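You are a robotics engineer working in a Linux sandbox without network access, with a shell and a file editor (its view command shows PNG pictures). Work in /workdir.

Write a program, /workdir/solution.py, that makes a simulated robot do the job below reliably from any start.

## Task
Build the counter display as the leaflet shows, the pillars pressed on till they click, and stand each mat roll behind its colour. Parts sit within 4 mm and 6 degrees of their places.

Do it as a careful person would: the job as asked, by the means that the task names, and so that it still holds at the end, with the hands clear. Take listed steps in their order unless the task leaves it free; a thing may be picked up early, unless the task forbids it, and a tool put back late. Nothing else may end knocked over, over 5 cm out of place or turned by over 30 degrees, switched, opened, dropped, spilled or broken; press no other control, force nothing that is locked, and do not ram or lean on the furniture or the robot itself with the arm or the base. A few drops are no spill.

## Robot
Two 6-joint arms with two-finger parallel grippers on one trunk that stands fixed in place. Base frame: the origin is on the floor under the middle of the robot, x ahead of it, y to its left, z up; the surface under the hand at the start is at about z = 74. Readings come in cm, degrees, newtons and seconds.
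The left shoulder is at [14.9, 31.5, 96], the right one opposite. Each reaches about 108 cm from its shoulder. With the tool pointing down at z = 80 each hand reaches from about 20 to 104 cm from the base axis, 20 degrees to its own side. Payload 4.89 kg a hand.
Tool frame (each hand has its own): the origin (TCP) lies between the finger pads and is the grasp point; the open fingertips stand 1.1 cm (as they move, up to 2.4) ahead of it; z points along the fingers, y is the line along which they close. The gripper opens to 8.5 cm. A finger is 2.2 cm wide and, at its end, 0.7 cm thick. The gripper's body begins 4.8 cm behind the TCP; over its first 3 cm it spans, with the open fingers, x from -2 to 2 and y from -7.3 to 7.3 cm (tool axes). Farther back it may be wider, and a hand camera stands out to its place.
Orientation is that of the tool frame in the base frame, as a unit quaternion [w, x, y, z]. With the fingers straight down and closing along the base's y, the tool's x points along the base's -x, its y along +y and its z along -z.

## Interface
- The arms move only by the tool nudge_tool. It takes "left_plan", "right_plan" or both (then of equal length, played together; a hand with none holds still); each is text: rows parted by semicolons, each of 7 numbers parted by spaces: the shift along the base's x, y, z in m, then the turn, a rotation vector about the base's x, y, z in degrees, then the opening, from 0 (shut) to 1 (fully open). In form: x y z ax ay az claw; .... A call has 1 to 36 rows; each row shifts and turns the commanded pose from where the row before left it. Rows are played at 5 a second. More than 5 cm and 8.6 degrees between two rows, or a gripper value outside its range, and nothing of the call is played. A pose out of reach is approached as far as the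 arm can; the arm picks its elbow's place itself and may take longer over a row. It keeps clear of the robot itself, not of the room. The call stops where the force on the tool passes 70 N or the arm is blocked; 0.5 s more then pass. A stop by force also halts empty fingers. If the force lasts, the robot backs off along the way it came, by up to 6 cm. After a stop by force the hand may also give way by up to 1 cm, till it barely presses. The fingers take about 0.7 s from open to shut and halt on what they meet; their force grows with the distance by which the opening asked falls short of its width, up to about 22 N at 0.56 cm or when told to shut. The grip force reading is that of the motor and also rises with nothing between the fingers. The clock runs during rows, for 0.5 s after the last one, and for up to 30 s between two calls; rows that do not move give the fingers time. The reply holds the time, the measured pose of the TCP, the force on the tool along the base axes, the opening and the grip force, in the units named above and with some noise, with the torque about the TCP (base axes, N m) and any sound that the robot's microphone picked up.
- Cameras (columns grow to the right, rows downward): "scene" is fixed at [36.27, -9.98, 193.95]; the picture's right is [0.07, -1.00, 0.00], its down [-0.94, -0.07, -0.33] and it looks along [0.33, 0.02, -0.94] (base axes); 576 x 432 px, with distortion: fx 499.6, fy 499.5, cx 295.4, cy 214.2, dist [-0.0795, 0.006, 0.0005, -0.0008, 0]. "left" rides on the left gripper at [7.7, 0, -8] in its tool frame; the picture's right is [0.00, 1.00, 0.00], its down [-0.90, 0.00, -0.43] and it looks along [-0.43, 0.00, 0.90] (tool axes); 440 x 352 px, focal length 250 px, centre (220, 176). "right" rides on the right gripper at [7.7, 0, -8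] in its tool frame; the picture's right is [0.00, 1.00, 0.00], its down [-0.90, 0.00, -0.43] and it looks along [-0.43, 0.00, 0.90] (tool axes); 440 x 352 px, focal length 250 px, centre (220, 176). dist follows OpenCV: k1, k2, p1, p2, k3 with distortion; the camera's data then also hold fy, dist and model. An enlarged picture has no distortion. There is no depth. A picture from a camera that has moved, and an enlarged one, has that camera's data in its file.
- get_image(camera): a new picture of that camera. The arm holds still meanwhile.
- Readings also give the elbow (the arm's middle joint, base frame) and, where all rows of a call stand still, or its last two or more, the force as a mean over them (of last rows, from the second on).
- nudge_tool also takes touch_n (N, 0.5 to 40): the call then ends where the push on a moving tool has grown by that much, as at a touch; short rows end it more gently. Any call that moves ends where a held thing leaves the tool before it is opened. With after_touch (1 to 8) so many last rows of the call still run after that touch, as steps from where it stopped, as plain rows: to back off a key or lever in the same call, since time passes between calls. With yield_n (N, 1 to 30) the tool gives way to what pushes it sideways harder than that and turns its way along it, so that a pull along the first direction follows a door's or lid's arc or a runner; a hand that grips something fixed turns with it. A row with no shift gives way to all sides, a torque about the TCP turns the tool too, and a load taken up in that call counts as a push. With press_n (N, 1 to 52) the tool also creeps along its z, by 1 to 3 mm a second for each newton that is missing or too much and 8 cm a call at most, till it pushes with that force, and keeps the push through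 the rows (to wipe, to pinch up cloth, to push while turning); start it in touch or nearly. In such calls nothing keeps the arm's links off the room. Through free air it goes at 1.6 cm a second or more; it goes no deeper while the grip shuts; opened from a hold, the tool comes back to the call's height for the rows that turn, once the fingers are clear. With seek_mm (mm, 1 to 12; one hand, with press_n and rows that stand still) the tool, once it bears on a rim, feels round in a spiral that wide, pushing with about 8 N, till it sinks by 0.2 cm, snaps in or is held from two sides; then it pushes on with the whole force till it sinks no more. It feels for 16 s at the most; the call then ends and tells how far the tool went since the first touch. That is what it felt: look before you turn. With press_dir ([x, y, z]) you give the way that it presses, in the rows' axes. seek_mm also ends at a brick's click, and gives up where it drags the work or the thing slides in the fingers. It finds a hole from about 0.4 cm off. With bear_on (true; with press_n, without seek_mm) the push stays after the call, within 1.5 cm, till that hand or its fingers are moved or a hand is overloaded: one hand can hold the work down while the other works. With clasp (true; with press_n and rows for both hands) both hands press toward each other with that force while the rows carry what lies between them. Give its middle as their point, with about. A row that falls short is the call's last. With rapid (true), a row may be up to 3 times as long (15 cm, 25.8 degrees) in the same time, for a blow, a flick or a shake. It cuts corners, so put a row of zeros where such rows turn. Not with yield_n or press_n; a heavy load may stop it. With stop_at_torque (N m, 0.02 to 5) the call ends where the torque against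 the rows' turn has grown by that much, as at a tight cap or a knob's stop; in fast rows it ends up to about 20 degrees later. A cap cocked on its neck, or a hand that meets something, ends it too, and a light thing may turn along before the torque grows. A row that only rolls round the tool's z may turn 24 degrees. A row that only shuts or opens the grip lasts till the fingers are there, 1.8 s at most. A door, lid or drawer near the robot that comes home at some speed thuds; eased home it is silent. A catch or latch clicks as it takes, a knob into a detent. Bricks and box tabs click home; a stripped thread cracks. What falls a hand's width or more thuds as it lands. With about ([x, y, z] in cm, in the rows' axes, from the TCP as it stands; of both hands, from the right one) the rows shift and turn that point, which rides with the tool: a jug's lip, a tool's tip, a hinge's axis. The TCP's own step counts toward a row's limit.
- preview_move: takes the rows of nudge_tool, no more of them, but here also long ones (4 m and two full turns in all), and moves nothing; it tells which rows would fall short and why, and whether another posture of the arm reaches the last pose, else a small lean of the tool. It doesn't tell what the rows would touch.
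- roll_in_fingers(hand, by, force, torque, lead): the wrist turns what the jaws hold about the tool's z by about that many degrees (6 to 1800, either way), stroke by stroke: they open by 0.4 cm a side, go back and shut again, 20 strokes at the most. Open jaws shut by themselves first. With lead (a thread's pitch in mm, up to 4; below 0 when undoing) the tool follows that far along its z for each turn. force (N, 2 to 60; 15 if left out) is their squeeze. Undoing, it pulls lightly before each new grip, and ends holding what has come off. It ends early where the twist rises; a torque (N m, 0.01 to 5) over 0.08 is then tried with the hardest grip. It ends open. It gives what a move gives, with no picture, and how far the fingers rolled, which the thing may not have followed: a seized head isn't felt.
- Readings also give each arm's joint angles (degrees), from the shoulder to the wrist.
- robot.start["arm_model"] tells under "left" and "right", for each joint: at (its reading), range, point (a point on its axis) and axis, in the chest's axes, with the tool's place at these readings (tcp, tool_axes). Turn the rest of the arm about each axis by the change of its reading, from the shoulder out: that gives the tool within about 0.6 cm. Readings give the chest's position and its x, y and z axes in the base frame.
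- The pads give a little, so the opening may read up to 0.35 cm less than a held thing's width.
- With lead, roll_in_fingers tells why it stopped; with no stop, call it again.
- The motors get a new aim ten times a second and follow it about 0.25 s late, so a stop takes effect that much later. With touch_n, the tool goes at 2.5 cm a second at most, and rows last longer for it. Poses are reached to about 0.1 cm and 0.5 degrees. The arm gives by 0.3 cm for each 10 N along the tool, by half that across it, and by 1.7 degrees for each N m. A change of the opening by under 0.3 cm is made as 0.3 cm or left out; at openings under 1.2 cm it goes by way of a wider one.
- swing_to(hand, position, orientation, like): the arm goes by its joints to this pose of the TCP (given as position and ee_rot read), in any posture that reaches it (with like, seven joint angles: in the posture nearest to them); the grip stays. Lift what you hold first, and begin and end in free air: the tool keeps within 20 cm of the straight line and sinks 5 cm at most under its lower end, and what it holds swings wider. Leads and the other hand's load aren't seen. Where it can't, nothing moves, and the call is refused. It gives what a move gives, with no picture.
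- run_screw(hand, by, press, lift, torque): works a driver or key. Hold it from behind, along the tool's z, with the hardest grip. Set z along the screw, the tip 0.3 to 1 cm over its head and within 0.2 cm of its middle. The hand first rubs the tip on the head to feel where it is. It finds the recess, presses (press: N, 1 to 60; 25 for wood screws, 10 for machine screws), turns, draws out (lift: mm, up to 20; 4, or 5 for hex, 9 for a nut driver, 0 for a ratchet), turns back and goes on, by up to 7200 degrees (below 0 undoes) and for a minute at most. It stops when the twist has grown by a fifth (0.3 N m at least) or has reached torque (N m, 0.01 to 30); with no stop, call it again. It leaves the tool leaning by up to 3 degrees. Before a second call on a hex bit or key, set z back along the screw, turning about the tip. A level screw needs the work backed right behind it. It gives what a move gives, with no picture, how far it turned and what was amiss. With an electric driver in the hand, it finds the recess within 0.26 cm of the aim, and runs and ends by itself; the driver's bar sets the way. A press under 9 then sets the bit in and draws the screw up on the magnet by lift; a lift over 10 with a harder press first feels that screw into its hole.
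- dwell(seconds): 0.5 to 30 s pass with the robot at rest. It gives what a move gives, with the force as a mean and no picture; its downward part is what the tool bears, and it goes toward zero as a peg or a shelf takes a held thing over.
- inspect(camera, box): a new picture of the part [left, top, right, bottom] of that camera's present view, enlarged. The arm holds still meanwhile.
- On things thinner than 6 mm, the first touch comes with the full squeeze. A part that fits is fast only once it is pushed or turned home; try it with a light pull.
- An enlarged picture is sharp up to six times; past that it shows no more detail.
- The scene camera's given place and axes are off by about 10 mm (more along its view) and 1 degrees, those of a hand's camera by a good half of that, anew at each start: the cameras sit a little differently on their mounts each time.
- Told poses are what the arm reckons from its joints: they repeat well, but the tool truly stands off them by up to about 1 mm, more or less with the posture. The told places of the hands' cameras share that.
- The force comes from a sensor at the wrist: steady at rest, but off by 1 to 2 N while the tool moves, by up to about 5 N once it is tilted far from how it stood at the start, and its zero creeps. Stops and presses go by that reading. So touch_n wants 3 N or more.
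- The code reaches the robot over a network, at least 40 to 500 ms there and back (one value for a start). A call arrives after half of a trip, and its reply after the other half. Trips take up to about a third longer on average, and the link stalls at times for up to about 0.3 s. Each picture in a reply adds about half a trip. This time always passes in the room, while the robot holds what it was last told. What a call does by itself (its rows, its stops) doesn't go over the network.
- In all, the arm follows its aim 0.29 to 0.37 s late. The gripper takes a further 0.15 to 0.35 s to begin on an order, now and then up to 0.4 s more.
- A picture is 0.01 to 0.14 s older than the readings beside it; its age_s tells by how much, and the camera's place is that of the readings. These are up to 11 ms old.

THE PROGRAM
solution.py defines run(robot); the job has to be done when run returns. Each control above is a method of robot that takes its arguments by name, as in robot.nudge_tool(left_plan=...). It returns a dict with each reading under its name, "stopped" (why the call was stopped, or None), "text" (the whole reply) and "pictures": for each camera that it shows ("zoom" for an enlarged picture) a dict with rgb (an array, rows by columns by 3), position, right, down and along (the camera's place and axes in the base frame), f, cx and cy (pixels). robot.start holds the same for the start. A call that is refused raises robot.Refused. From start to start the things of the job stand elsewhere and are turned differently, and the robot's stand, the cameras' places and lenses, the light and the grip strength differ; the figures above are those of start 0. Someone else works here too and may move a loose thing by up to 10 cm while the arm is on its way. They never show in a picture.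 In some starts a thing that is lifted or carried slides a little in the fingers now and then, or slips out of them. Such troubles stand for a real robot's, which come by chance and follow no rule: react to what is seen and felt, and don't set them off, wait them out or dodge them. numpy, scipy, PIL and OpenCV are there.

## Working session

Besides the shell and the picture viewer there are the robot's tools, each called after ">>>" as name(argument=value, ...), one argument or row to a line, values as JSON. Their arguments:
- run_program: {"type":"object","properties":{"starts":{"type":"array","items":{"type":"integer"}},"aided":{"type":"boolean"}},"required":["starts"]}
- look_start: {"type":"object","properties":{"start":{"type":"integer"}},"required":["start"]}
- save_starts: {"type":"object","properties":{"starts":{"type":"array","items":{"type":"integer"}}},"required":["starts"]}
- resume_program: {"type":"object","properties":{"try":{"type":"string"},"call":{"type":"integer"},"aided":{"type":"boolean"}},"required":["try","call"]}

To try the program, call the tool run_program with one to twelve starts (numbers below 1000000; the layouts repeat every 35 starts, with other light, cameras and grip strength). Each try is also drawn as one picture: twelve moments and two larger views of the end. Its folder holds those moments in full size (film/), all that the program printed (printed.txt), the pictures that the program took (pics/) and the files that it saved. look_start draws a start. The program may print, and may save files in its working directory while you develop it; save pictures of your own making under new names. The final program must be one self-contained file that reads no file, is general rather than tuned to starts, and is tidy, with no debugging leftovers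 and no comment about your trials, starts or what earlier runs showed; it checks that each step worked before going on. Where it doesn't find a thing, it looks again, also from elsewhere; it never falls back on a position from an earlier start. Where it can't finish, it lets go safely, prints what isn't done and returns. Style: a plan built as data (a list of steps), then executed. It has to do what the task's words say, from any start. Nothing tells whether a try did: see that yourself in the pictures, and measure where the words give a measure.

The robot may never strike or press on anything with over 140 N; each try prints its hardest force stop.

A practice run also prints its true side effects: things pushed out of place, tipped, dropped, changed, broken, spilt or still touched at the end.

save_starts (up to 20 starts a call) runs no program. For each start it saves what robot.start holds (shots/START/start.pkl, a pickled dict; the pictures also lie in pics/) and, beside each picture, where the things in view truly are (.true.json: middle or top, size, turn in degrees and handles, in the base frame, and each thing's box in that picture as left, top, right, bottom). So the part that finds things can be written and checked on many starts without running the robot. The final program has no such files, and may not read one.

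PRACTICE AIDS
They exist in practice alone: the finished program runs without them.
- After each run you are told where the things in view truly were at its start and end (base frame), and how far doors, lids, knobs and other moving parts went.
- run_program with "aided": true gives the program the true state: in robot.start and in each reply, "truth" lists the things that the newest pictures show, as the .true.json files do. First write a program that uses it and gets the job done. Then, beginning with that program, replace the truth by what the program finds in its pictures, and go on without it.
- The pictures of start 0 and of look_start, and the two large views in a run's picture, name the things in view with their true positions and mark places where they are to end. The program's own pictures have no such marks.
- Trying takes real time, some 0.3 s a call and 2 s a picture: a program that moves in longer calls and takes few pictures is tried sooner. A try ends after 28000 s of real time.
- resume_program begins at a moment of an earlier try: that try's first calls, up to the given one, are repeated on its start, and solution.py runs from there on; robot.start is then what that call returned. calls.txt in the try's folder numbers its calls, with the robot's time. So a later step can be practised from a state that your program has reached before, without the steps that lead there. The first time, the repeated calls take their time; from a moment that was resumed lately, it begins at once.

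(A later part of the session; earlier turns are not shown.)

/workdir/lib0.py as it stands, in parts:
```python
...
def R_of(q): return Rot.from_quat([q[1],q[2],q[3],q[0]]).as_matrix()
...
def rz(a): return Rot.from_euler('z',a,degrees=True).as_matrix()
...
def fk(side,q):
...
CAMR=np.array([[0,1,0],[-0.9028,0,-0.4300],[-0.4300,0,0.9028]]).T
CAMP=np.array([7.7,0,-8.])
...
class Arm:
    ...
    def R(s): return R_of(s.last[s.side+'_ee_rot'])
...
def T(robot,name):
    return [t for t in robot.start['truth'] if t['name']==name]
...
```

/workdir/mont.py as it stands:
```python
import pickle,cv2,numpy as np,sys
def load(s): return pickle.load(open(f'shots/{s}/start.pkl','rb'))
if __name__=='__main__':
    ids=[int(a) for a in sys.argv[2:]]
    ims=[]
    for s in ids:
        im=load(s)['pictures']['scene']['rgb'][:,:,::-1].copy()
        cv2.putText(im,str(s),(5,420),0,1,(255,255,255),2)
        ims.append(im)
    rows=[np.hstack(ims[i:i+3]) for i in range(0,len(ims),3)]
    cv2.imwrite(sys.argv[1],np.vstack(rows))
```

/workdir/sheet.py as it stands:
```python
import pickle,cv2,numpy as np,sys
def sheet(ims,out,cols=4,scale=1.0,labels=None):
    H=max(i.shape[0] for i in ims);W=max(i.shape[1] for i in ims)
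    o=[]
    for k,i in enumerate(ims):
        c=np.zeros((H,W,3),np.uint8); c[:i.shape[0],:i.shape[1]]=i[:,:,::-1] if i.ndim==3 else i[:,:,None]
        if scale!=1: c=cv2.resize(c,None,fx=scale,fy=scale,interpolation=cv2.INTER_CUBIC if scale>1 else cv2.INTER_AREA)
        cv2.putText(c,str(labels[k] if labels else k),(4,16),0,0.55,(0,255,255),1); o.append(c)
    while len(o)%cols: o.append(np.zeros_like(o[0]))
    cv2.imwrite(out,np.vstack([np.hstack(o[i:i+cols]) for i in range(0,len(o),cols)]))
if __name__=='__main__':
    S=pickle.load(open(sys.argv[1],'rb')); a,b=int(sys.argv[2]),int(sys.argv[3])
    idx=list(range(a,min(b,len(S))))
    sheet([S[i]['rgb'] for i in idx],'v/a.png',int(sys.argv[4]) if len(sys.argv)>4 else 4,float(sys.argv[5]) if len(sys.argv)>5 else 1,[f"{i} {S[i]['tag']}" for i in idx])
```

View /workdir/v/a.png

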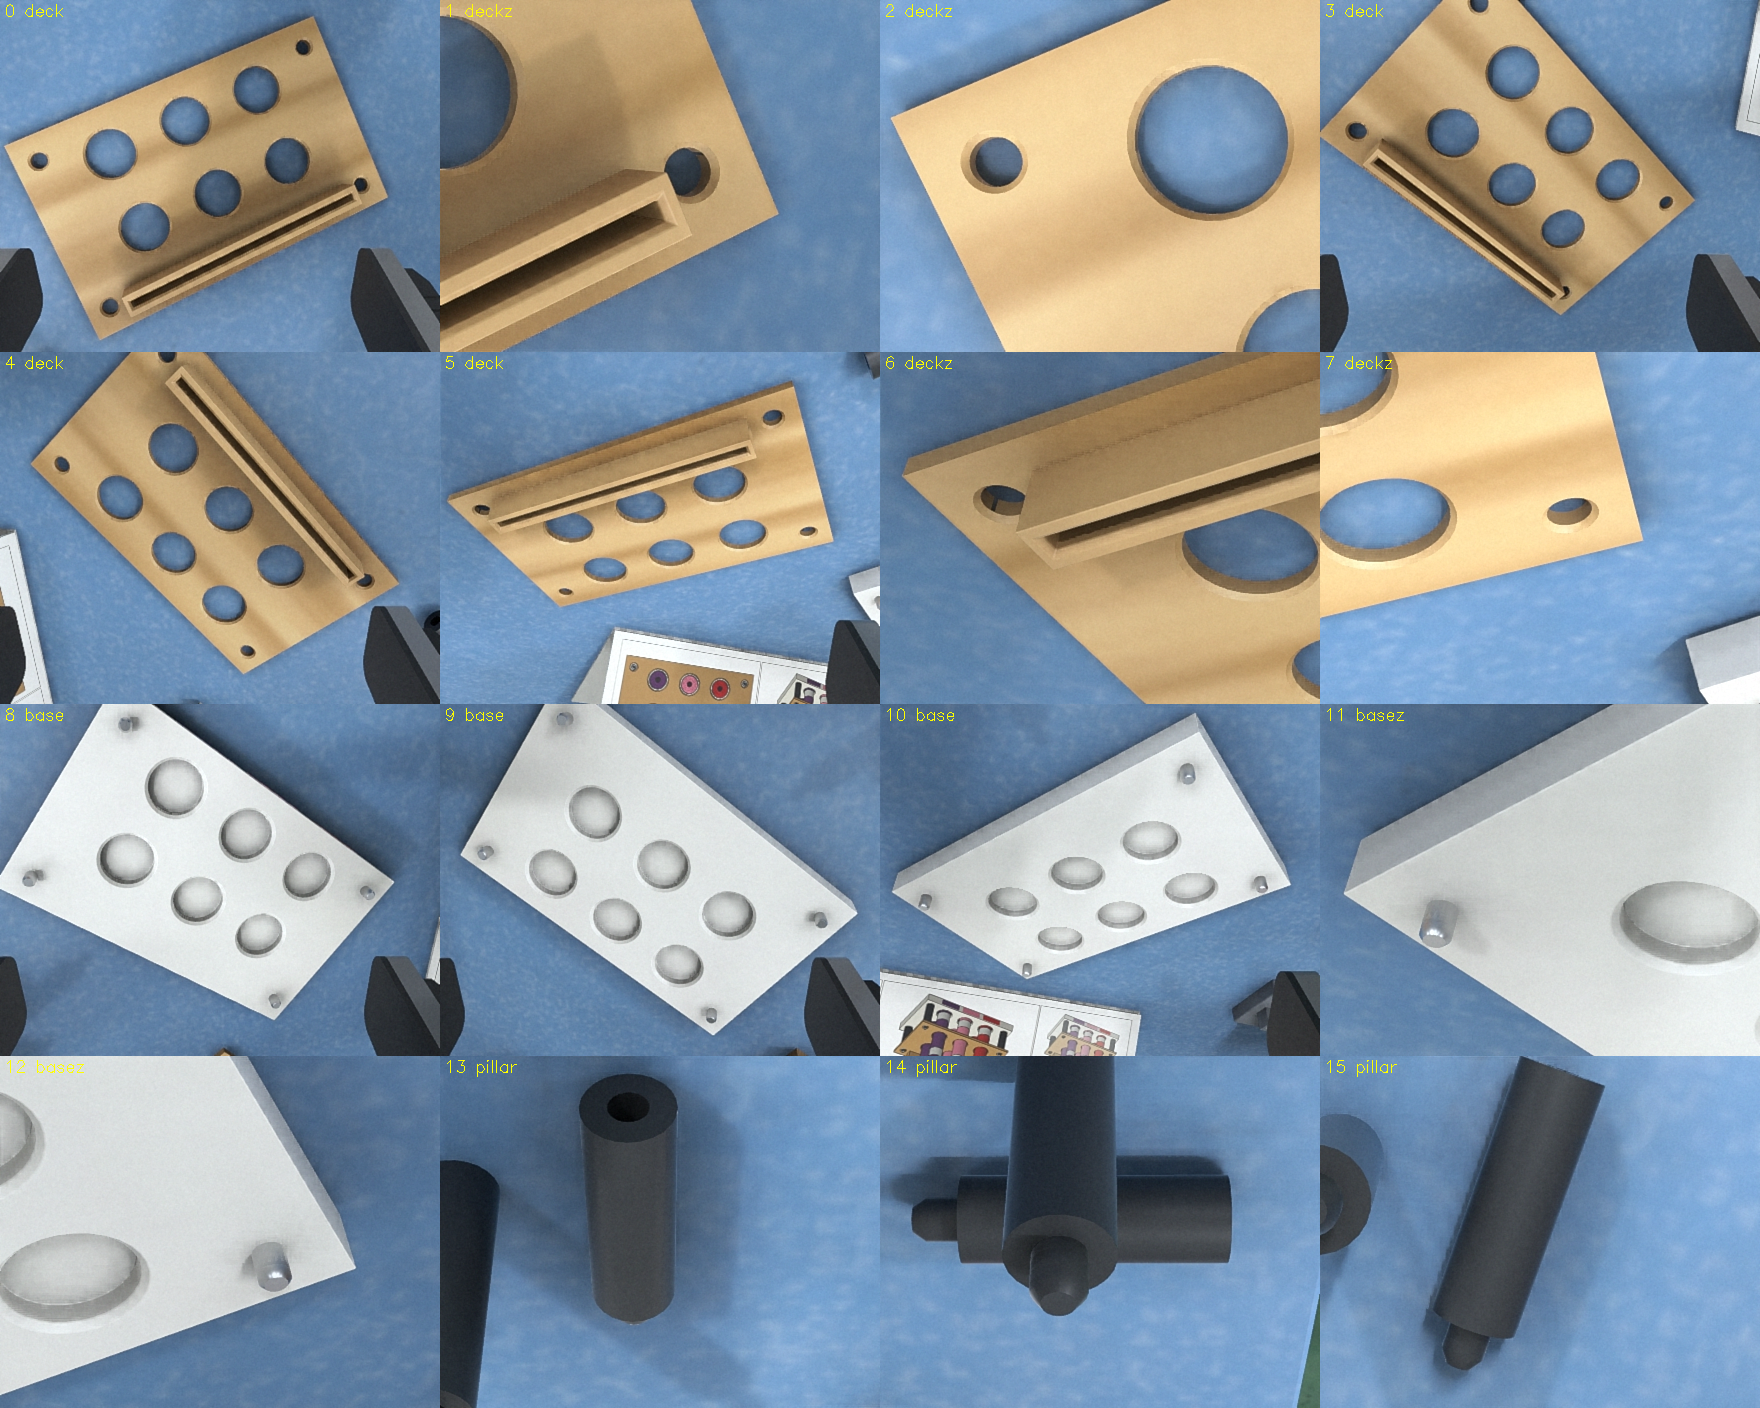

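```bash
cd /workdir; python3 sheet.py runs/005_start0/shots.pkl 16 32
```

```text
(no output)
```

View /workdir/v/a.png

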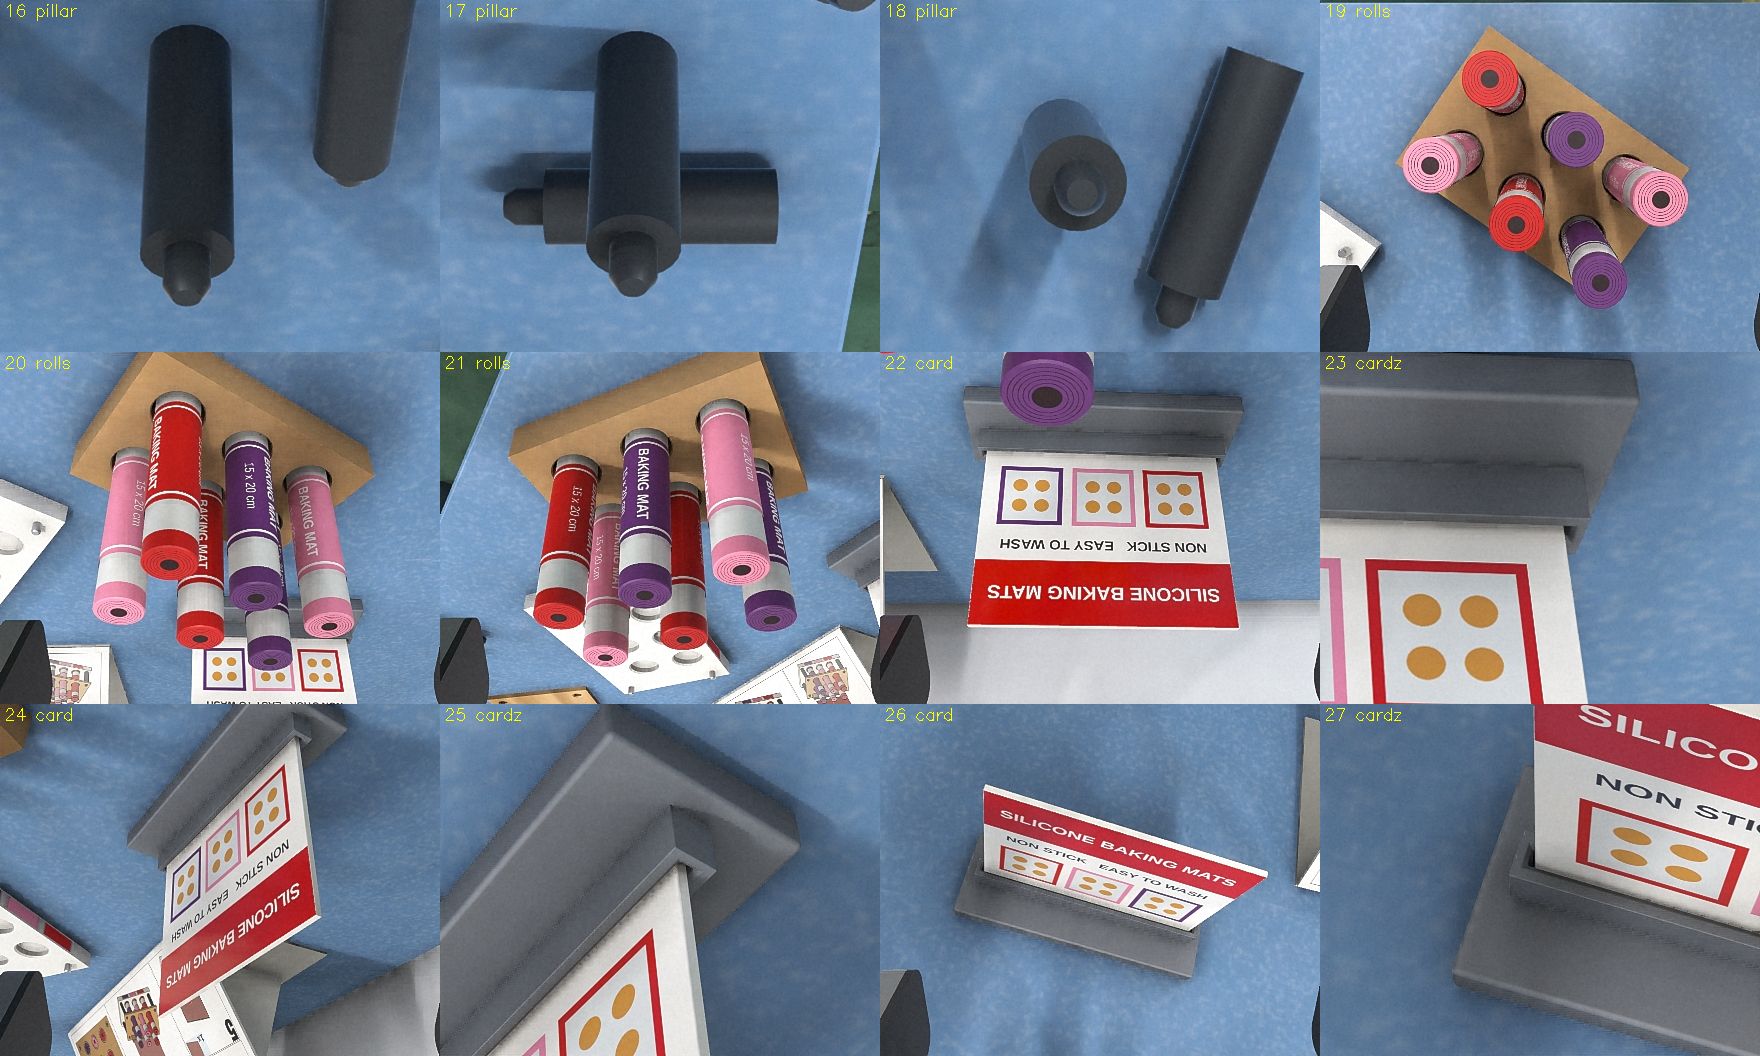

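```bash
cd /workdir; cat > cal0.py <<'E'
from lib0 import *
from scipy.optimize import least_squares
from sheet import sheet
S=pickle.load(open('runs/005_start0/shots.pkl','rb'))
def cam(s,x):
    RC=np.column_stack([s['right'],s['down'],s['along']]); u,_,v=np.linalg.svd(RC); RC=u@v
    return s['position']+RC@x[:3], RC@Rot.from_rotvec(x[3:6]).as_matrix()
def proj(s,x,P):
    C,RC=cam(s,x); v=(np.asarray(P,float)-C)@RC
    return s['f']*v[...,:2]/v[...,2:]+[s['cx'],s['cy']]
def W(pose,P): return np.asarray(P,float)@rz(pose[2]).T+[pose[0],pose[1],74]
def corner(i,u):
    g=cv2.cvtColor(S[i]['rgb'],cv2.COLOR_RGB2GRAY); r=S[i]['rgb'].astype(np.float32); g=r[...,0]-r[...,2]*0.8
    return cv2.cornerSubPix(g,np.float32([[u]]),(5,5),(-1,-1),(3,40,0.001))[0,0]+0.5
obs=[(0,'d',(-12,7.5),(99,338)),(0,'d',(12,7.5),(387,197)),(0,'d',(12,-7.5),(314,17)),(0,'d',(-12,-7.5),(5,146))]
if __name__=='__main__':
    for i in (0,3,4,5): print(i,np.round(proj(S[i],np.zeros(6),W([87,-38.2,133],[[x,y,.6] for x in(-12,12) for y in(-7.5,7.5)]))).tolist())
    for i in (8,9,10): print(i,np.round(proj(S[i],np.zeros(6),W([83.1,-6.9,144],[[x,y,2] for x in(-12,12) for y in(-7.5,7.5)]))).tolist())
    print(S[0]['position'],S[0]['right'],S[0]['f'],S[0]['cx'],S[0]['cy'])
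E
python3 cal0.py
```

```text
0 [[323.0, 22.0], [396.0, 200.0], [21.0, 152.0], [115.0, 341.0]]
3 [[382.0, 203.0], [249.0, 316.0], [172.0, -31.0], [12.0, 141.0]]
4 [[44.0, 114.0], [180.0, -36.0], [253.0, 321.0], [408.0, 232.0]]
5 [[129.0, 254.0], [19.0, 151.0], [401.0, 190.0], [363.0, 38.0]]
8 [[402.0, 182.0], [283.0, 317.0], [131.0, -14.0], [10.0, 188.0]]
9 [[33.0, 153.0], [133.0, -24.0], [283.0, 330.0], [427.0, 209.0]]
10 [[155.0, 275.0], [23.0, 190.0], [418.0, 182.0], [328.0, 32.0]]
[ 86.56 -33.64 104.82] [ 0.3134 -0.9387  0.1432] 412.0 220.0 177.6
```

```bash
cd /workdir; python3 - <<'E'
from cal0 import *
from mont import load
np.set_printoptions(precision=3,suppress=True,linewidth=150)
for i in (0,3,4,5,8,9,10,13,14,15,19,20,21,22,24,26):
    s=S[i]; C,RC=cam(s,np.zeros(6))
    print(i,s['side'],s['R'].T@(C-s['p']),Rot.from_matrix(CAMR.T@s['R'].T@RC).as_rotvec(degrees=True))
for k in range(0,25,3):
    d=load(k)
    o=[]
    for side in ('left','right'):
        s=d['pictures'][side]; C,RC=cam(s,np.zeros(6)); R=R_of(d[side+'_ee_rot'])
        o+= [R.T@(C-d[side+'_position']),Rot.from_matrix(CAMR.T@R.T@RC).as_rotvec(degrees=True)]
    print(k,*o)
ims=[load(k)['pictures'][s]['rgb'] for k in range(1,13) for s in ('right',)]
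sheet(ims,'v/a.png',4)
E
```

```text
0 right [ 7.848 -0.063 -8.068] [-0.049 -0.047 -0.019]
3 right [ 7.841  0.12  -8.097] [-0.033  0.032 -0.026]
4 right [ 7.539 -0.101 -8.12 ] [0.026 0.052 0.014]
5 right [ 7.496  0.09  -8.086] [ 0.106  0.131 -0.041]
8 right [ 7.905  0.055 -8.14 ] [-0.035 -0.003 -0.056]
9 right [ 7.531 -0.116 -8.145] [-0.006  0.098 -0.065]
10 right [ 7.528  0.126 -8.089] [ 0.06   0.007 -0.12 ]
13 right [ 7.597  0.122 -8.064] [-0.05   0.024 -0.112]
14 right [ 7.522 -0.041 -8.089] [-0.022  0.036 -0.025]
15 right [ 7.6    0.114 -8.138] [-0.039  0.012 -0.105]
19 left [ 7.681 -0.005 -7.928] [ 0.016 -0.004  0.043]
20 left [ 7.744  0.034 -7.907] [ 0.109 -0.067 -0.004]
21 left [ 7.752 -0.026 -7.952] [ 0.021  0.04  -0.1  ]
22 left [ 7.78   0.02  -7.932] [-0.051  0.064 -0.015]
24 left [ 7.755 -0.013 -7.943] [-0.01   0.06  -0.137]
26 left [ 7.632 -0.036 -7.965] [-0.081  0.059 -0.033]
0 [ 7.73   0.026 -7.9  ] [-0.013 -0.044 -0.081] [ 7.63   0.134 -8.13 ] [ 0.015 -0.003 -0.077]
3 [ 7.68  0.02 -7.93] [ 0.002 -0.005 -0.043] [ 7.63 -0.12 -8.13] [ 0.072 -0.014 -0.034]
6 [ 7.714  0.055 -7.895] [ 0.033 -0.003 -0.046] [ 7.58   0.115 -8.15 ] [ 0.039 -0.096  0.017]
9 [ 7.68  0.06 -7.94] [-0.077 -0.125 -0.034] [ 7.52 -0.03 -8.15] [-0.128 -0.071 -0.062]
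12 [ 7.75   0.045 -7.93 ] [-0.172  0.025  0.069] [ 7.65  0.1  -8.15] [-0.162  0.038  0.005]
15 [ 7.69  0.04 -7.89] [ 0.005 -0.07   0.029] [ 7.47  0.06 -8.15] [ 0.013 -0.113  0.023]
18 [ 7.644  0.01  -7.895] [-0.044  0.01  -0.063] [ 7.6   -0.185 -8.12 ] [-0.062  0.105 -0.046]
21 [ 7.64  0.   -7.93] [-0.018 -0.002 -0.067] [ 7.65 -0.17 -8.12] [ 0.013  0.001 -0.057]
24 [ 7.69  0.04 -7.94] [ 0.    -0.019 -0.008] [ 7.564  0.007 -8.135] [0.02 0.04 0.  ]
```

View /workdir/v/a.png

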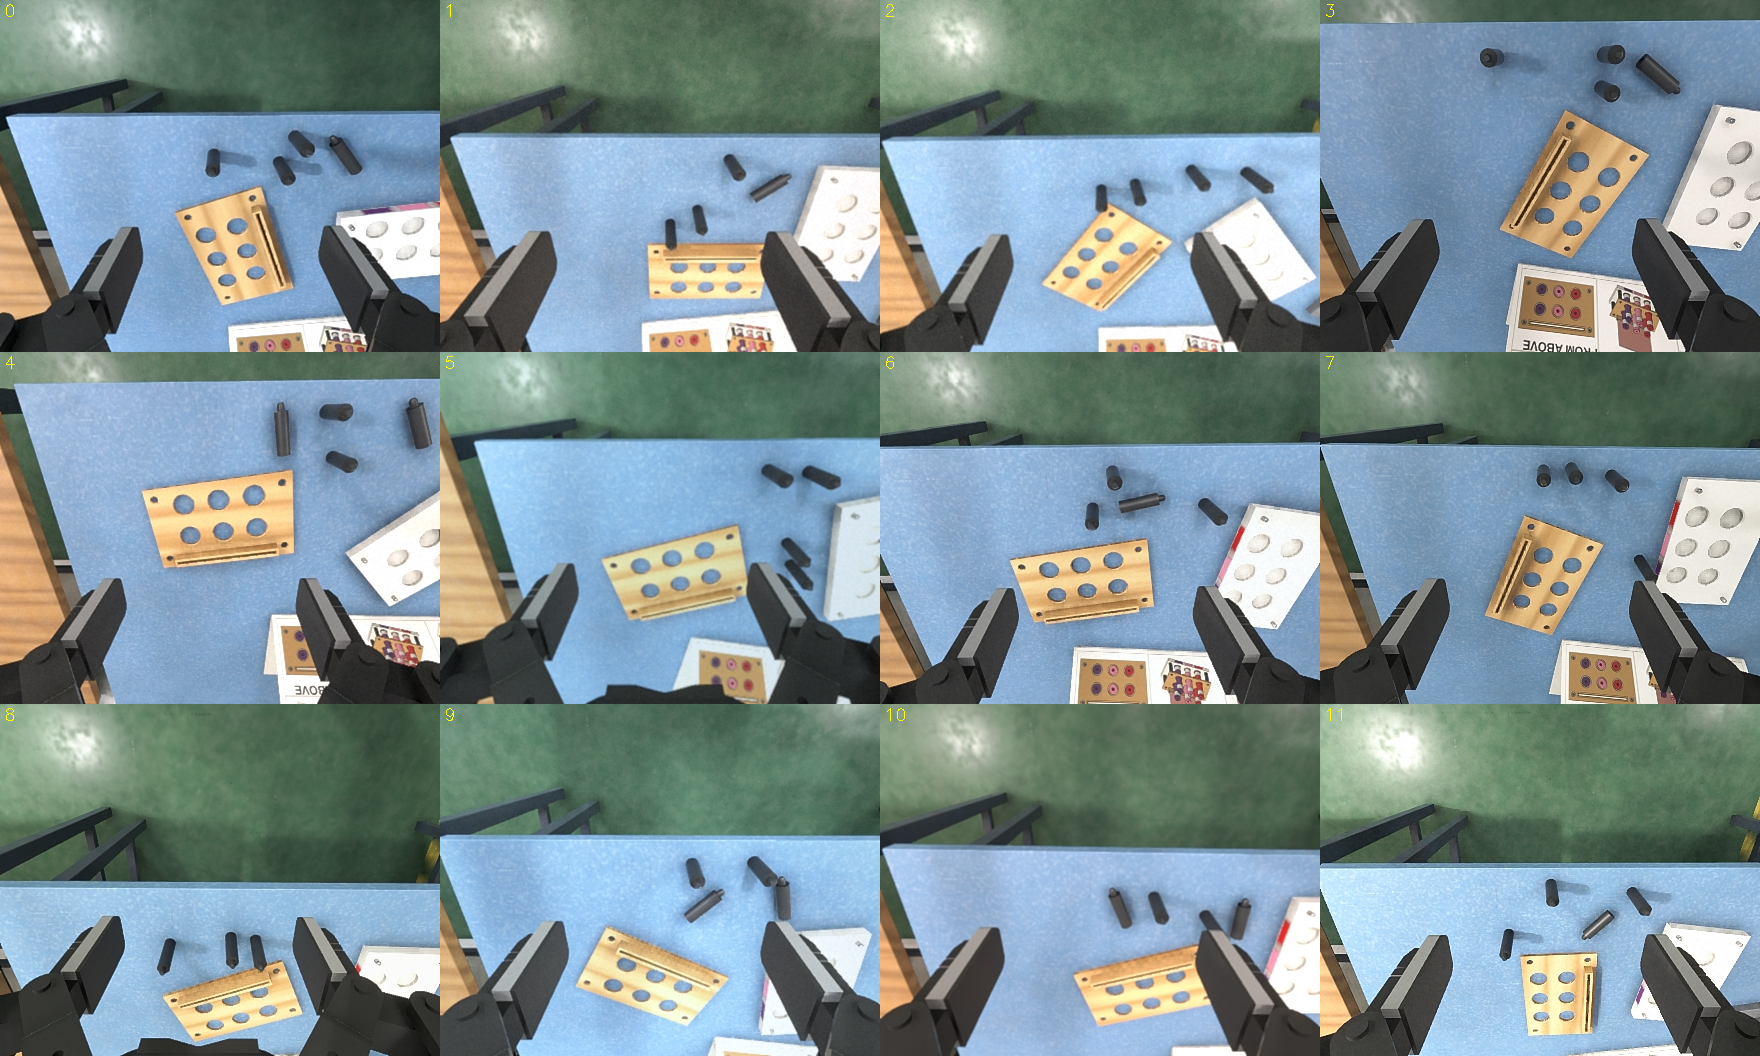

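```bash
cd /workdir; python3 - <<'E'
from cal0 import *
from mont import load
np.set_printoptions(precision=3,suppress=True,linewidth=150)
for i in (0,3,4,5,8,9,10,13,14,15,16,17,18,19,20,21,22,24,26):
    s=S[i]; C,RC=cam(s,np.zeros(6)); Rt=RC@CAMR.T
    print(i,s['side'],C-Rt@CAMP-s['p'],s['q'], fk(s['side'],s['q'])[0]-s['p'])
for k in range(0,25,1):
    d=load(k)
    o=[]
    for side in ('left','right'):
        s=d['pictures'][side]; C,RC=cam(s,np.zeros(6)); Rt=RC@CAMR.T
        o+= [C-Rt@CAMP-d[side+'_position'],np.array(d[side+'_joint angles'])[[0,1,3]]]
    print(k,*o)
E
```

```text
0 right [0.067 0.115 0.114] [ -6.8  32.7   0.   87.3 144.8  87.  153.8] [ 0.014 -0.06   0.021]
3 right [0.107 0.136 0.123] [ -2.5  36.4   0.   71.2 117.8  89.5  87.6] [-0.027  0.012 -0.111]
4 right [0.07  0.157 0.131] [ -12.7   35.5    0.    72.5  117.8   87.7 -102.5] [ 0.003  0.016 -0.059]
5 right [0.092 0.157 0.146] [-21.1  15.3   0.  111.1 145.8  73.7 -38.1] [-0.014 -0.    -0.065]
8 right [0.032 0.199 0.154] [ 21.4  46.7   0.   52.9 109.1  93.4 111.2] [-0.036 -0.008  0.044]
9 right [0.067 0.17  0.16 ] [ 12.2  37.9   0.   68.3 116.1  92.2 -78.2] [0.028 0.022 0.027]
10 right [0.06  0.165 0.143] [ 12.9  18.4   0.  108.2 151.5  87.   -6.5] [-0.032 -0.016  0.025]
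13 right [0.07  0.134 0.111] [ 16.8  14.1   0.  128.3 166.5  96.9  15.3] [ 0.046 -0.036  0.055]
14 right [0.033 0.137 0.149] [ -5.5  21.9   0.  104.8 124.5  69.8 -95.9] [-0.042 -0.03  -0.053]
15 right [0.091 0.153 0.124] [  9.3  31.5   0.   80.2  97.   88.  -11.4] [ 0.075 -0.037  0.032]
16 right [0.067 0.143 0.149] [ 11.7   8.6   0.  130.3 163.4  94.9  10.8] [-0.06   0.025 -0.041]
17 right [0.066 0.162 0.128] [  -9.4   19.4    0.   103.4  119.3   70.1 -100.1] [ 0.056 -0.024  0.019]
18 right [0.063 0.14  0.131] [  5.9  28.9   0.   80.5  94.3  88.7 -14.2] [ 0.03  -0.068 -0.017]
19 left [-0.01  -0.009 -0.075] [ 6.7 42.6  0.  34.8 57.4 87.8  6.5] [ 0.032  0.078 -0.079]
20 left [-0.008  0.022 -0.123] [ 13.4  -4.9   0.  122.8 142.5  95.9  12. ] [ 0.023  0.018 -0.012]
21 left [-0.025  0.019 -0.069] [-18.8   3.8   0.  108.7 117.3  65.5 -77.9] [-0.01   0.039 -0.012]
22 left [-0.025  0.032 -0.092] [  3.8  20.3   0.  103.8 158.8  92.3   3.2] [-0.014  0.033  0.036]
24 left [-0.004  0.02  -0.075] [-19.1  36.9   0.   65.8 109.   60.4 -77.4] [ 0.019  0.003 -0.029]
26 left [-0.041  0.002 -0.075] [   1.3   25.6    0.    89.6  160.3   91.1 -164. ] [0.037 0.068 0.082]
0 [-0.028  0.023 -0.098] [-40.2 -16.3 107.2] [0.068 0.138 0.128] [-8.8 18.3 81.1]
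1 [-0.018 -0.04  -0.088] [ 6.5 16.3 84.3] [-0.093  0.066  0.107] [-10.   11.5  95.9]
2 [-0.008  0.02  -0.047] [-45.7 -18.7 113.1] [0.048 0.136 0.109] [-8.5  3.3 99.6]
3 [ 0.019  0.022 -0.07 ] [16.1  7.5 93.1] [ 0.06  -0.12   0.121] [ -7.9  -1.3 105.7]
4 [-0.013  0.016 -0.053] [-39.  -17.4 111.8] [0.084 0.111 0.075] [-8.9 18.  84.6]
5 [ 0.028 -0.025 -0.092] [-49.1 -16.3 117.3] [ 0.024 -0.134  0.105] [-2.9 19.5 80.9]
6 [-0.019  0.057 -0.109] [18.7 24.5 78.5] [0.114 0.097 0.145] [-20.4   8.5  98.2]
7 [-0.03  -0.001 -0.07 ] [ 4.9 20.1 81.8] [-0.081  0.11   0.109] [-2.6 15.6 88.2]
8 [-0.018  0.011 -0.107] [-42.1 -18.1 111.2] [-0.099  0.078  0.121] [-7.6  6.7 95.3]
9 [ 0.031  0.039 -0.049] [ 3.4 10.3 85.5] [ 0.198 -0.039  0.167] [12.  12.  98.5]
10 [-0.02   0.017 -0.07 ] [-41.6 -15.4 109.8] [0.079 0.14  0.13 ] [ -5.    1.6 108.9]
11 [-0.013 -0.046 -0.072] [-45.9 -18.2 115.3] [-0.181  0.045  0.13 ] [-9.3 11.8 96.6]
12 [-0.026  0.046 -0.047] [17.1  8.  88. ] [0.072 0.107 0.172] [  2.1   1.4 102.1]
13 [-0.016  0.02  -0.086] [-47.5 -16.8 113.5] [0.091 0.142 0.111] [  9.8   1.  100.4]
14 [ 0.016 -0.03  -0.103] [-39.5 -17.  117.7] [-0.064 -0.142  0.146] [-12.    4.4  95.9]
15 [ 0.009  0.025 -0.11 ] [-39.  -16.8 111. ] [0.228 0.038 0.149] [-3.7  5.6 92.8]
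16 [ 0.055 -0.018 -0.046] [10.2  1.2 99.3] [ 0.024 -0.144  0.154] [-3.3 12.5 84.3]
17 [-0.009 -0.054 -0.109] [-44.7 -17.  106.7] [-0.113  0.037  0.167] [  4.3  -3.6 109. ]
18 [ 0.062  0.016 -0.098] [-40.2 -15.6 115.5] [ 0.108 -0.163  0.128] [ -2.    1.1 106.9]
19 [ 0.083  0.033 -0.068] [18.4 10.3 92.2] [ 0.194 -0.149  0.094] [-14.8  11.1  97.8]
20 [-0.032 -0.004 -0.082] [-51.  -12.9 122.4] [-0.073  0.114  0.108] [-0.2  6.9 91.8]
21 [ 0.062  0.004 -0.067] [ 6.5 21.5 80.1] [ 0.048 -0.166  0.118] [ -7.1   5.1 103.6]
22 [-0.035 -0.008 -0.065] [-1.7  6.8 96.4] [-0.03   0.103  0.13 ] [ 0.2 20.1 82.9]
23 [ 0.002 -0.037 -0.108] [-45.2 -17.1 117. ] [-0.128 -0.051  0.143] [  4.3  -5.1 101.4]
24 [ 0.01   0.037 -0.06 ] [ 3.2 16.2 88.1] [0.133 0.015 0.133] [-7.3 15.6 83.3]
```

```bash
cd /workdir; cat > fit0.py <<'E'
from lib0 import *
from scipy.optimize import least_squares
from scipy.ndimage import map_coordinates
from sheet import sheet
np.set_printoptions(precision=3,suppress=True,linewidth=150)
def cam(s,x):
    RC=np.column_stack([s['right'],s['down'],s['along']]); u,_,v=np.linalg.svd(RC); RC=u@v
    return s['position']+RC@x[:3], RC@Rot.from_rotvec(x[3:6],degrees=True).as_matrix()
def proj(s,x,P):
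    C,RC=cam(s,x); v=(np.asarray(P,float)-C)@RC
    return s['f']*v[...,:2]/v[...,2:]+[s['cx']-.5,s['cy']-.5]
def Wd(pose,P): return np.asarray(P,float)@rz(pose[2]).T+[pose[0],pose[1],74+(pose[3] if len(pose)>3 else 0)]
def box(x0,x1,y0,y1,z0,z1): return np.array([[x,y,z] for x in(x0,x1) for y in(y0,y1) for z in(z0,z1)],float)
def ring(x,y,z,r,n=24):
    a=np.arange(n)*2*np.pi/n; return np.column_stack([x+r*np.cos(a),y+r*np.sin(a),np.full(n,z)])
def inside(hull,U,m=0):
    return np.array([cv2.pointPolygonTest(hull,(float(u[0]),float(u[1])),True)>-m for u in U],bool)
def outline(pr,solids,holes):
    """returns recipe: (kind,index,i,j,t), normals"""
    out=[];N=[];U=[]
    H=[cv2.convexHull(pr(s).astype(np.float32)) for s in solids]
    for k,s in enumerate(solids):
        u=pr(s); idx=cv2.convexHull(u.astype(np.float32),returnPoints=False)[:,0]; c=u.mean(0)
        for i,j in zip(idx,np.roll(idx,-1)):
            d=u[j]-u[i]; L=np.linalg.norm(d); n=np.array([d[1],-d[0]])/L; n*=np.sign(n@(u[i]-c))
            m=int(min(L/7,60))
            for t in (np.arange(m)+.5)/max(m,1):
                p=s[i]*(1-t)+s[j]*t; q=pr(p)
                if any(inside(H[o],[q],2)[0] for o in range(len(solids)) if o!=k): continue
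                out.append((0,k,i,j,t));N.append(n);U.append(q)
    for k,(a,b) in enumerate(holes):
        for w,(r,o) in enumerate(((a,b),(b,a))):
            u=pr(r); ho=cv2.convexHull(pr(o).astype(np.float32)); d=np.roll(u,-1,0)-np.roll(u,1,0)
            for i in range(len(r)):
                if not inside(ho,[u[i]],0.3)[0] or any(inside(h,[u[i]],2)[0] for h in H[1:]): continue
                n=np.array([d[i,1],-d[i,0]]); n/=np.linalg.norm(n); n*=np.sign(n@(u.mean(0)-u[i]))
                out.append((1,k,w,i,0));N.append(n);U.append(u[i])
    return out,np.array(N),np.array(U)
def pts(rec,solids,holes):
    return np.array([solids[k][i]*(1-t)+solids[k][j]*t if kind==0 else holes[k][i][j] for kind,k,i,j,t in rec])
def measure(rgb,U,N,w):
    im=cv2.GaussianBlur(rgb.astype(np.float32),(0,0),0.7)
    s=np.arange(-w-2,w+2.01,0.5); T=N[:,::-1]*[1,-1]
    X=U[:,None,None,:]+s[None,:,None,None]*N[:,None,None,:]+np.array([-1,0,1.])[None,None,:,None]*T[:,None,None,:]
    pr=np.stack([map_coordinates(im[...,c],[X[...,1],X[...,0]],order=1,cval=np.nan).mean(2) for c in range(3)],-1)
    ok=np.isfinite(pr).all((1,2)); pr=np.nan_to_num(pr)
    f=pr[...,2]-pr[...,0]
    g=f[:,8:]-f[:,:-8]; k=g.argmax(1); a=np.arange(len(U)); ok&=(g[a,k]>20)&(f[a,k+8]>30)
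    k=k+4
    m=np.zeros(f.shape); m[:,1:-1]=np.linalg.norm(pr[:,2:]-pr[:,:-2],axis=2)
    mm=np.where(abs(np.arange(len(s))[None]-k[:,None])<=2,m,0); k=mm.argmax(1).clip(1,len(s)-2)
    den=m[a,k-1]-2*m[a,k]+m[a,k+1]; off=np.clip(0.5*(m[a,k-1]-m[a,k+1])/np.minimum(den,-1e-6),-1,1)
    return U+N*(s[k]+off*0.5)[:,None],ok
E
cat > cal1.py <<'E'
from fit0 import *
S=pickle.load(open('runs/005_start0/shots.pkl','rb'))
names=['th','hr','px','hy0','hy1','cr','cx','cy','bh']
def deck(g):
    th,hr,px,hy0,hy1,cr,cx,cy,bh=g
    so=[box(-12,12,-7.5,7.5,0,th),box(-9.2,9.2,5,6.6,th,2.6)]
    ho=[(ring(x*px,y,0,hr),ring(x*px,y,th-.15,hr)) for x in(-1,0,1) for y in(hy0,hy1)]+[(ring(x*cx,y*cy,0.0,cr,12),ring(x*cx,y*cy,th-.15,cr,12)) for x in(-1,1) for y in(-1,1)]
    return so,ho
def base(g): return [box(-12,12,-7.5,7.5,0,g[-1])],[]
x=np.r_[np.zeros(6),87,-38.2,133,0,83.1,-6.9,144,0, .6,1.8,5.6,-4,1.6,.55,10.4,5.9,2]
x[1]=0.5
for it,w in enumerate((16,10,8,5,3,3,2)):
    ob=[]
    for i in (range(13) if it>2 else (0,3,4,5,8,9,10)):
        s=S[i]; d=i<8; sl=slice(6,10) if d else slice(10,14); mdl=deck if d else base
        so,ho=mdl(x[14:]); 
        if it<2: ho=[]
        rec,N,U=outline(lambda P:proj(s,x,Wd(x[sl],P)),so,ho)
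        V,ok=measure(s['rgb'],U,N,w*(2 if s['f']>600 else 1)); ob.append((i,sl,mdl,[r for r,o in zip(rec,ok) if o],N[ok],V[ok]))
    def res(x,split=False):
        r=[((proj(S[i],x,Wd(x[sl],pts(rec,*mdl(x[14:]))))-V)*N).sum(1)*412/S[i]['f'] for i,sl,mdl,rec,N,V in ob]
        return r if split else np.concatenate(r+[(x[14:]-x0[14:])*(100 if it<2 else .1)])
    x0=x.copy()
    x=least_squares(res,x,loss='soft_l1',f_scale=0.3).x
    print(x[:6],x[6:10],x[10:14],dict(zip(names,np.round(x[14:],3).tolist())),[round(float(np.median(abs(r))),2) for r in res(x,True)])
ims=[]
for i,sl,mdl,rec,N,V in ob:
    im=S[i]['rgb'].copy()
    for u in proj(S[i],x,Wd(x[sl],pts(rec,*mdl(x[14:])))): cv2.circle(im,(int(round(u[0])),int(round(u[1]))),1,(255,0,0),-1)
    ims.append(im)
sheet(ims[:12],'v/a.png'); np.save('x0.npy',x)
E
time python3 cal1.py
```

```text
[0.652 0.404 0.416 0.319 0.177 0.124] [ 87.048 -38.053 132.667   0.103] [ 83.095  -6.73  143.616   0.302] {'th': 0.601, 'hr': 1.8, 'px': 5.6, 'hy0': -4.0, 'hy1': 1.6, 'cr': 0.55, 'cx': 10.4, 'cy': 5.9, 'bh': 1.789} [0.07, 0.16, 0.17, 0.06, 0.15, 0.08, 0.1]
[0.643 0.413 0.423 0.339 0.188 0.118] [ 87.051 -38.052 132.665   0.093] [ 83.101  -6.734 143.63    0.295] {'th': 0.601, 'hr': 1.8, 'px': 5.6, 'hy0': -4.0, 'hy1': 1.6, 'cr': 0.55, 'cx': 10.4, 'cy': 5.9, 'bh': 1.786} [0.09, 0.16, 0.15, 0.05, 0.1, 0.06, 0.06]
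[0.633 0.402 0.44  0.334 0.204 0.073] [ 87.054 -38.052 132.722   0.093] [ 83.102  -6.737 143.681   0.3  ] {'th': 0.591, 'hr': 1.763, 'px': 5.802, 'hy0': -4.184, 'hy1': 1.618, 'cr': 0.562, 'cx': 10.403, 'cy': 5.72, 'bh': 1.763} [0.14, 0.17, 0.25, 0.11, 0.1, 0.09, 0.04]
[0.625 0.406 0.429 0.338 0.218 0.067] [ 87.055 -38.053 132.729   0.088] [ 83.101  -6.739 143.688   0.308] {'th': 0.602, 'hr': 1.77, 'px': 5.802, 'hy0': -4.187, 'hy1': 1.622, 'cr': 0.569, 'cx': 10.384, 'cy': 5.71, 'bh': 1.757} [0.13, 0.06, 0.1, 0.18, 0.26, 0.1, 0.05, 0.07, 0.12, 0.1, 0.04, 0.06, 0.19]
[0.623 0.407 0.426 0.336 0.222 0.063] [ 87.054 -38.053 132.731   0.089] [ 83.1    -6.738 143.691   0.312] {'th': 0.605, 'hr': 1.772, 'px': 5.807, 'hy0': -4.186, 'hy1': 1.622, 'cr': 0.564, 'cx': 10.377, 'cy': 5.707, 'bh': 1.758} [0.12, 0.05, 0.08, 0.18, 0.27, 0.1, 0.04, 0.07, 0.12, 0.1, 0.04, 0.05, 0.18]
[0.623 0.405 0.429 0.336 0.221 0.063] [ 87.056 -38.053 132.733   0.087] [ 83.101  -6.739 143.691   0.309] {'th': 0.603, 'hr': 1.773, 'px': 5.807, 'hy0': -4.186, 'hy1': 1.624, 'cr': 0.57, 'cx': 10.384, 'cy': 5.71, 'bh': 1.757} [0.13, 0.05, 0.09, 0.18, 0.27, 0.1, 0.05, 0.07, 0.12, 0.1, 0.04, 0.05, 0.19]
[0.623 0.407 0.426 0.336 0.221 0.065] [ 87.054 -38.053 132.731   0.089] [ 83.1    -6.738 143.689   0.311] {'th': 0.605, 'hr': 1.771, 'px': 5.806, 'hy0': -4.186, 'hy1': 1.623, 'cr': 0.565, 'cx': 10.377, 'cy': 5.707, 'bh': 1.758} [0.12, 0.05, 0.08, 0.17, 0.27, 0.1, 0.05, 0.07, 0.12, 0.1, 0.04, 0.06, 0.19]
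real	0m7.126s
user	0m11.452s
sys	0m0.136s
```

```bash
cd /workdir; cat > cal2.py <<'E'
from fit0 import *
S=pickle.load(open('runs/005_start0/shots.pkl','rb')); x=np.load('x0.npy')
def tri(obs,pose):
    def res(p): return np.concatenate([proj(S[i],x,Wd(pose,p))-u for i,u in obs])
    r=least_squares(res,[0,0,1.]); return r.x,abs(r.fun).max()
def draw(i,pose,loops,sc=2):
    im=cv2.resize(S[i]['rgb'],None,fx=sc,fy=sc,interpolation=cv2.INTER_CUBIC)
    for L in loops:
        u=(proj(S[i],x,Wd(pose,L))+.5)*sc-.5
        cv2.polylines(im,[np.int32(u*16)],True,(255,0,0),1,cv2.LINE_AA,4)
    return im
def rect(x0,x1,y0,y1,z): return np.array([[x0,y0,z],[x1,y0,z],[x1,y1,z],[x0,y1,z]])
dp=x[6:10].copy(); bp=x[10:14].copy(); bp[3]=0.07
D=[rect(-9.1,9.1,5.0,6.4,2.6),rect(-9.1,9.1,5.0,6.4,.6),rect(-8.6,8.6,5.4,6.0,2.3)]+[ring(a*10.4,b*5.7,.6,.75) for a in(-1,1) for b in (-1,1)]+[ring(a*5.8,b,.6,1.95) for a in(-1,0,1) for b in (-4.2,1.6)]
B=[ring(a*10.4,b*5.7,z,r) for a in(-1,1) for b in (-1,1) for z,r in((2,.4),(3,.2))]+[ring(a*5.8,b,z,r) for a in(-1,0,1) for b in (-4.2,1.6) for z,r in((2,1.95),(1.2,1.75))]
sheet([draw(1,dp,D),draw(6,dp,D),draw(11,bp,B),draw(12,bp,B)],'v/a.png',2)
E
python3 cal2.py
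```

```text
(no output)
```

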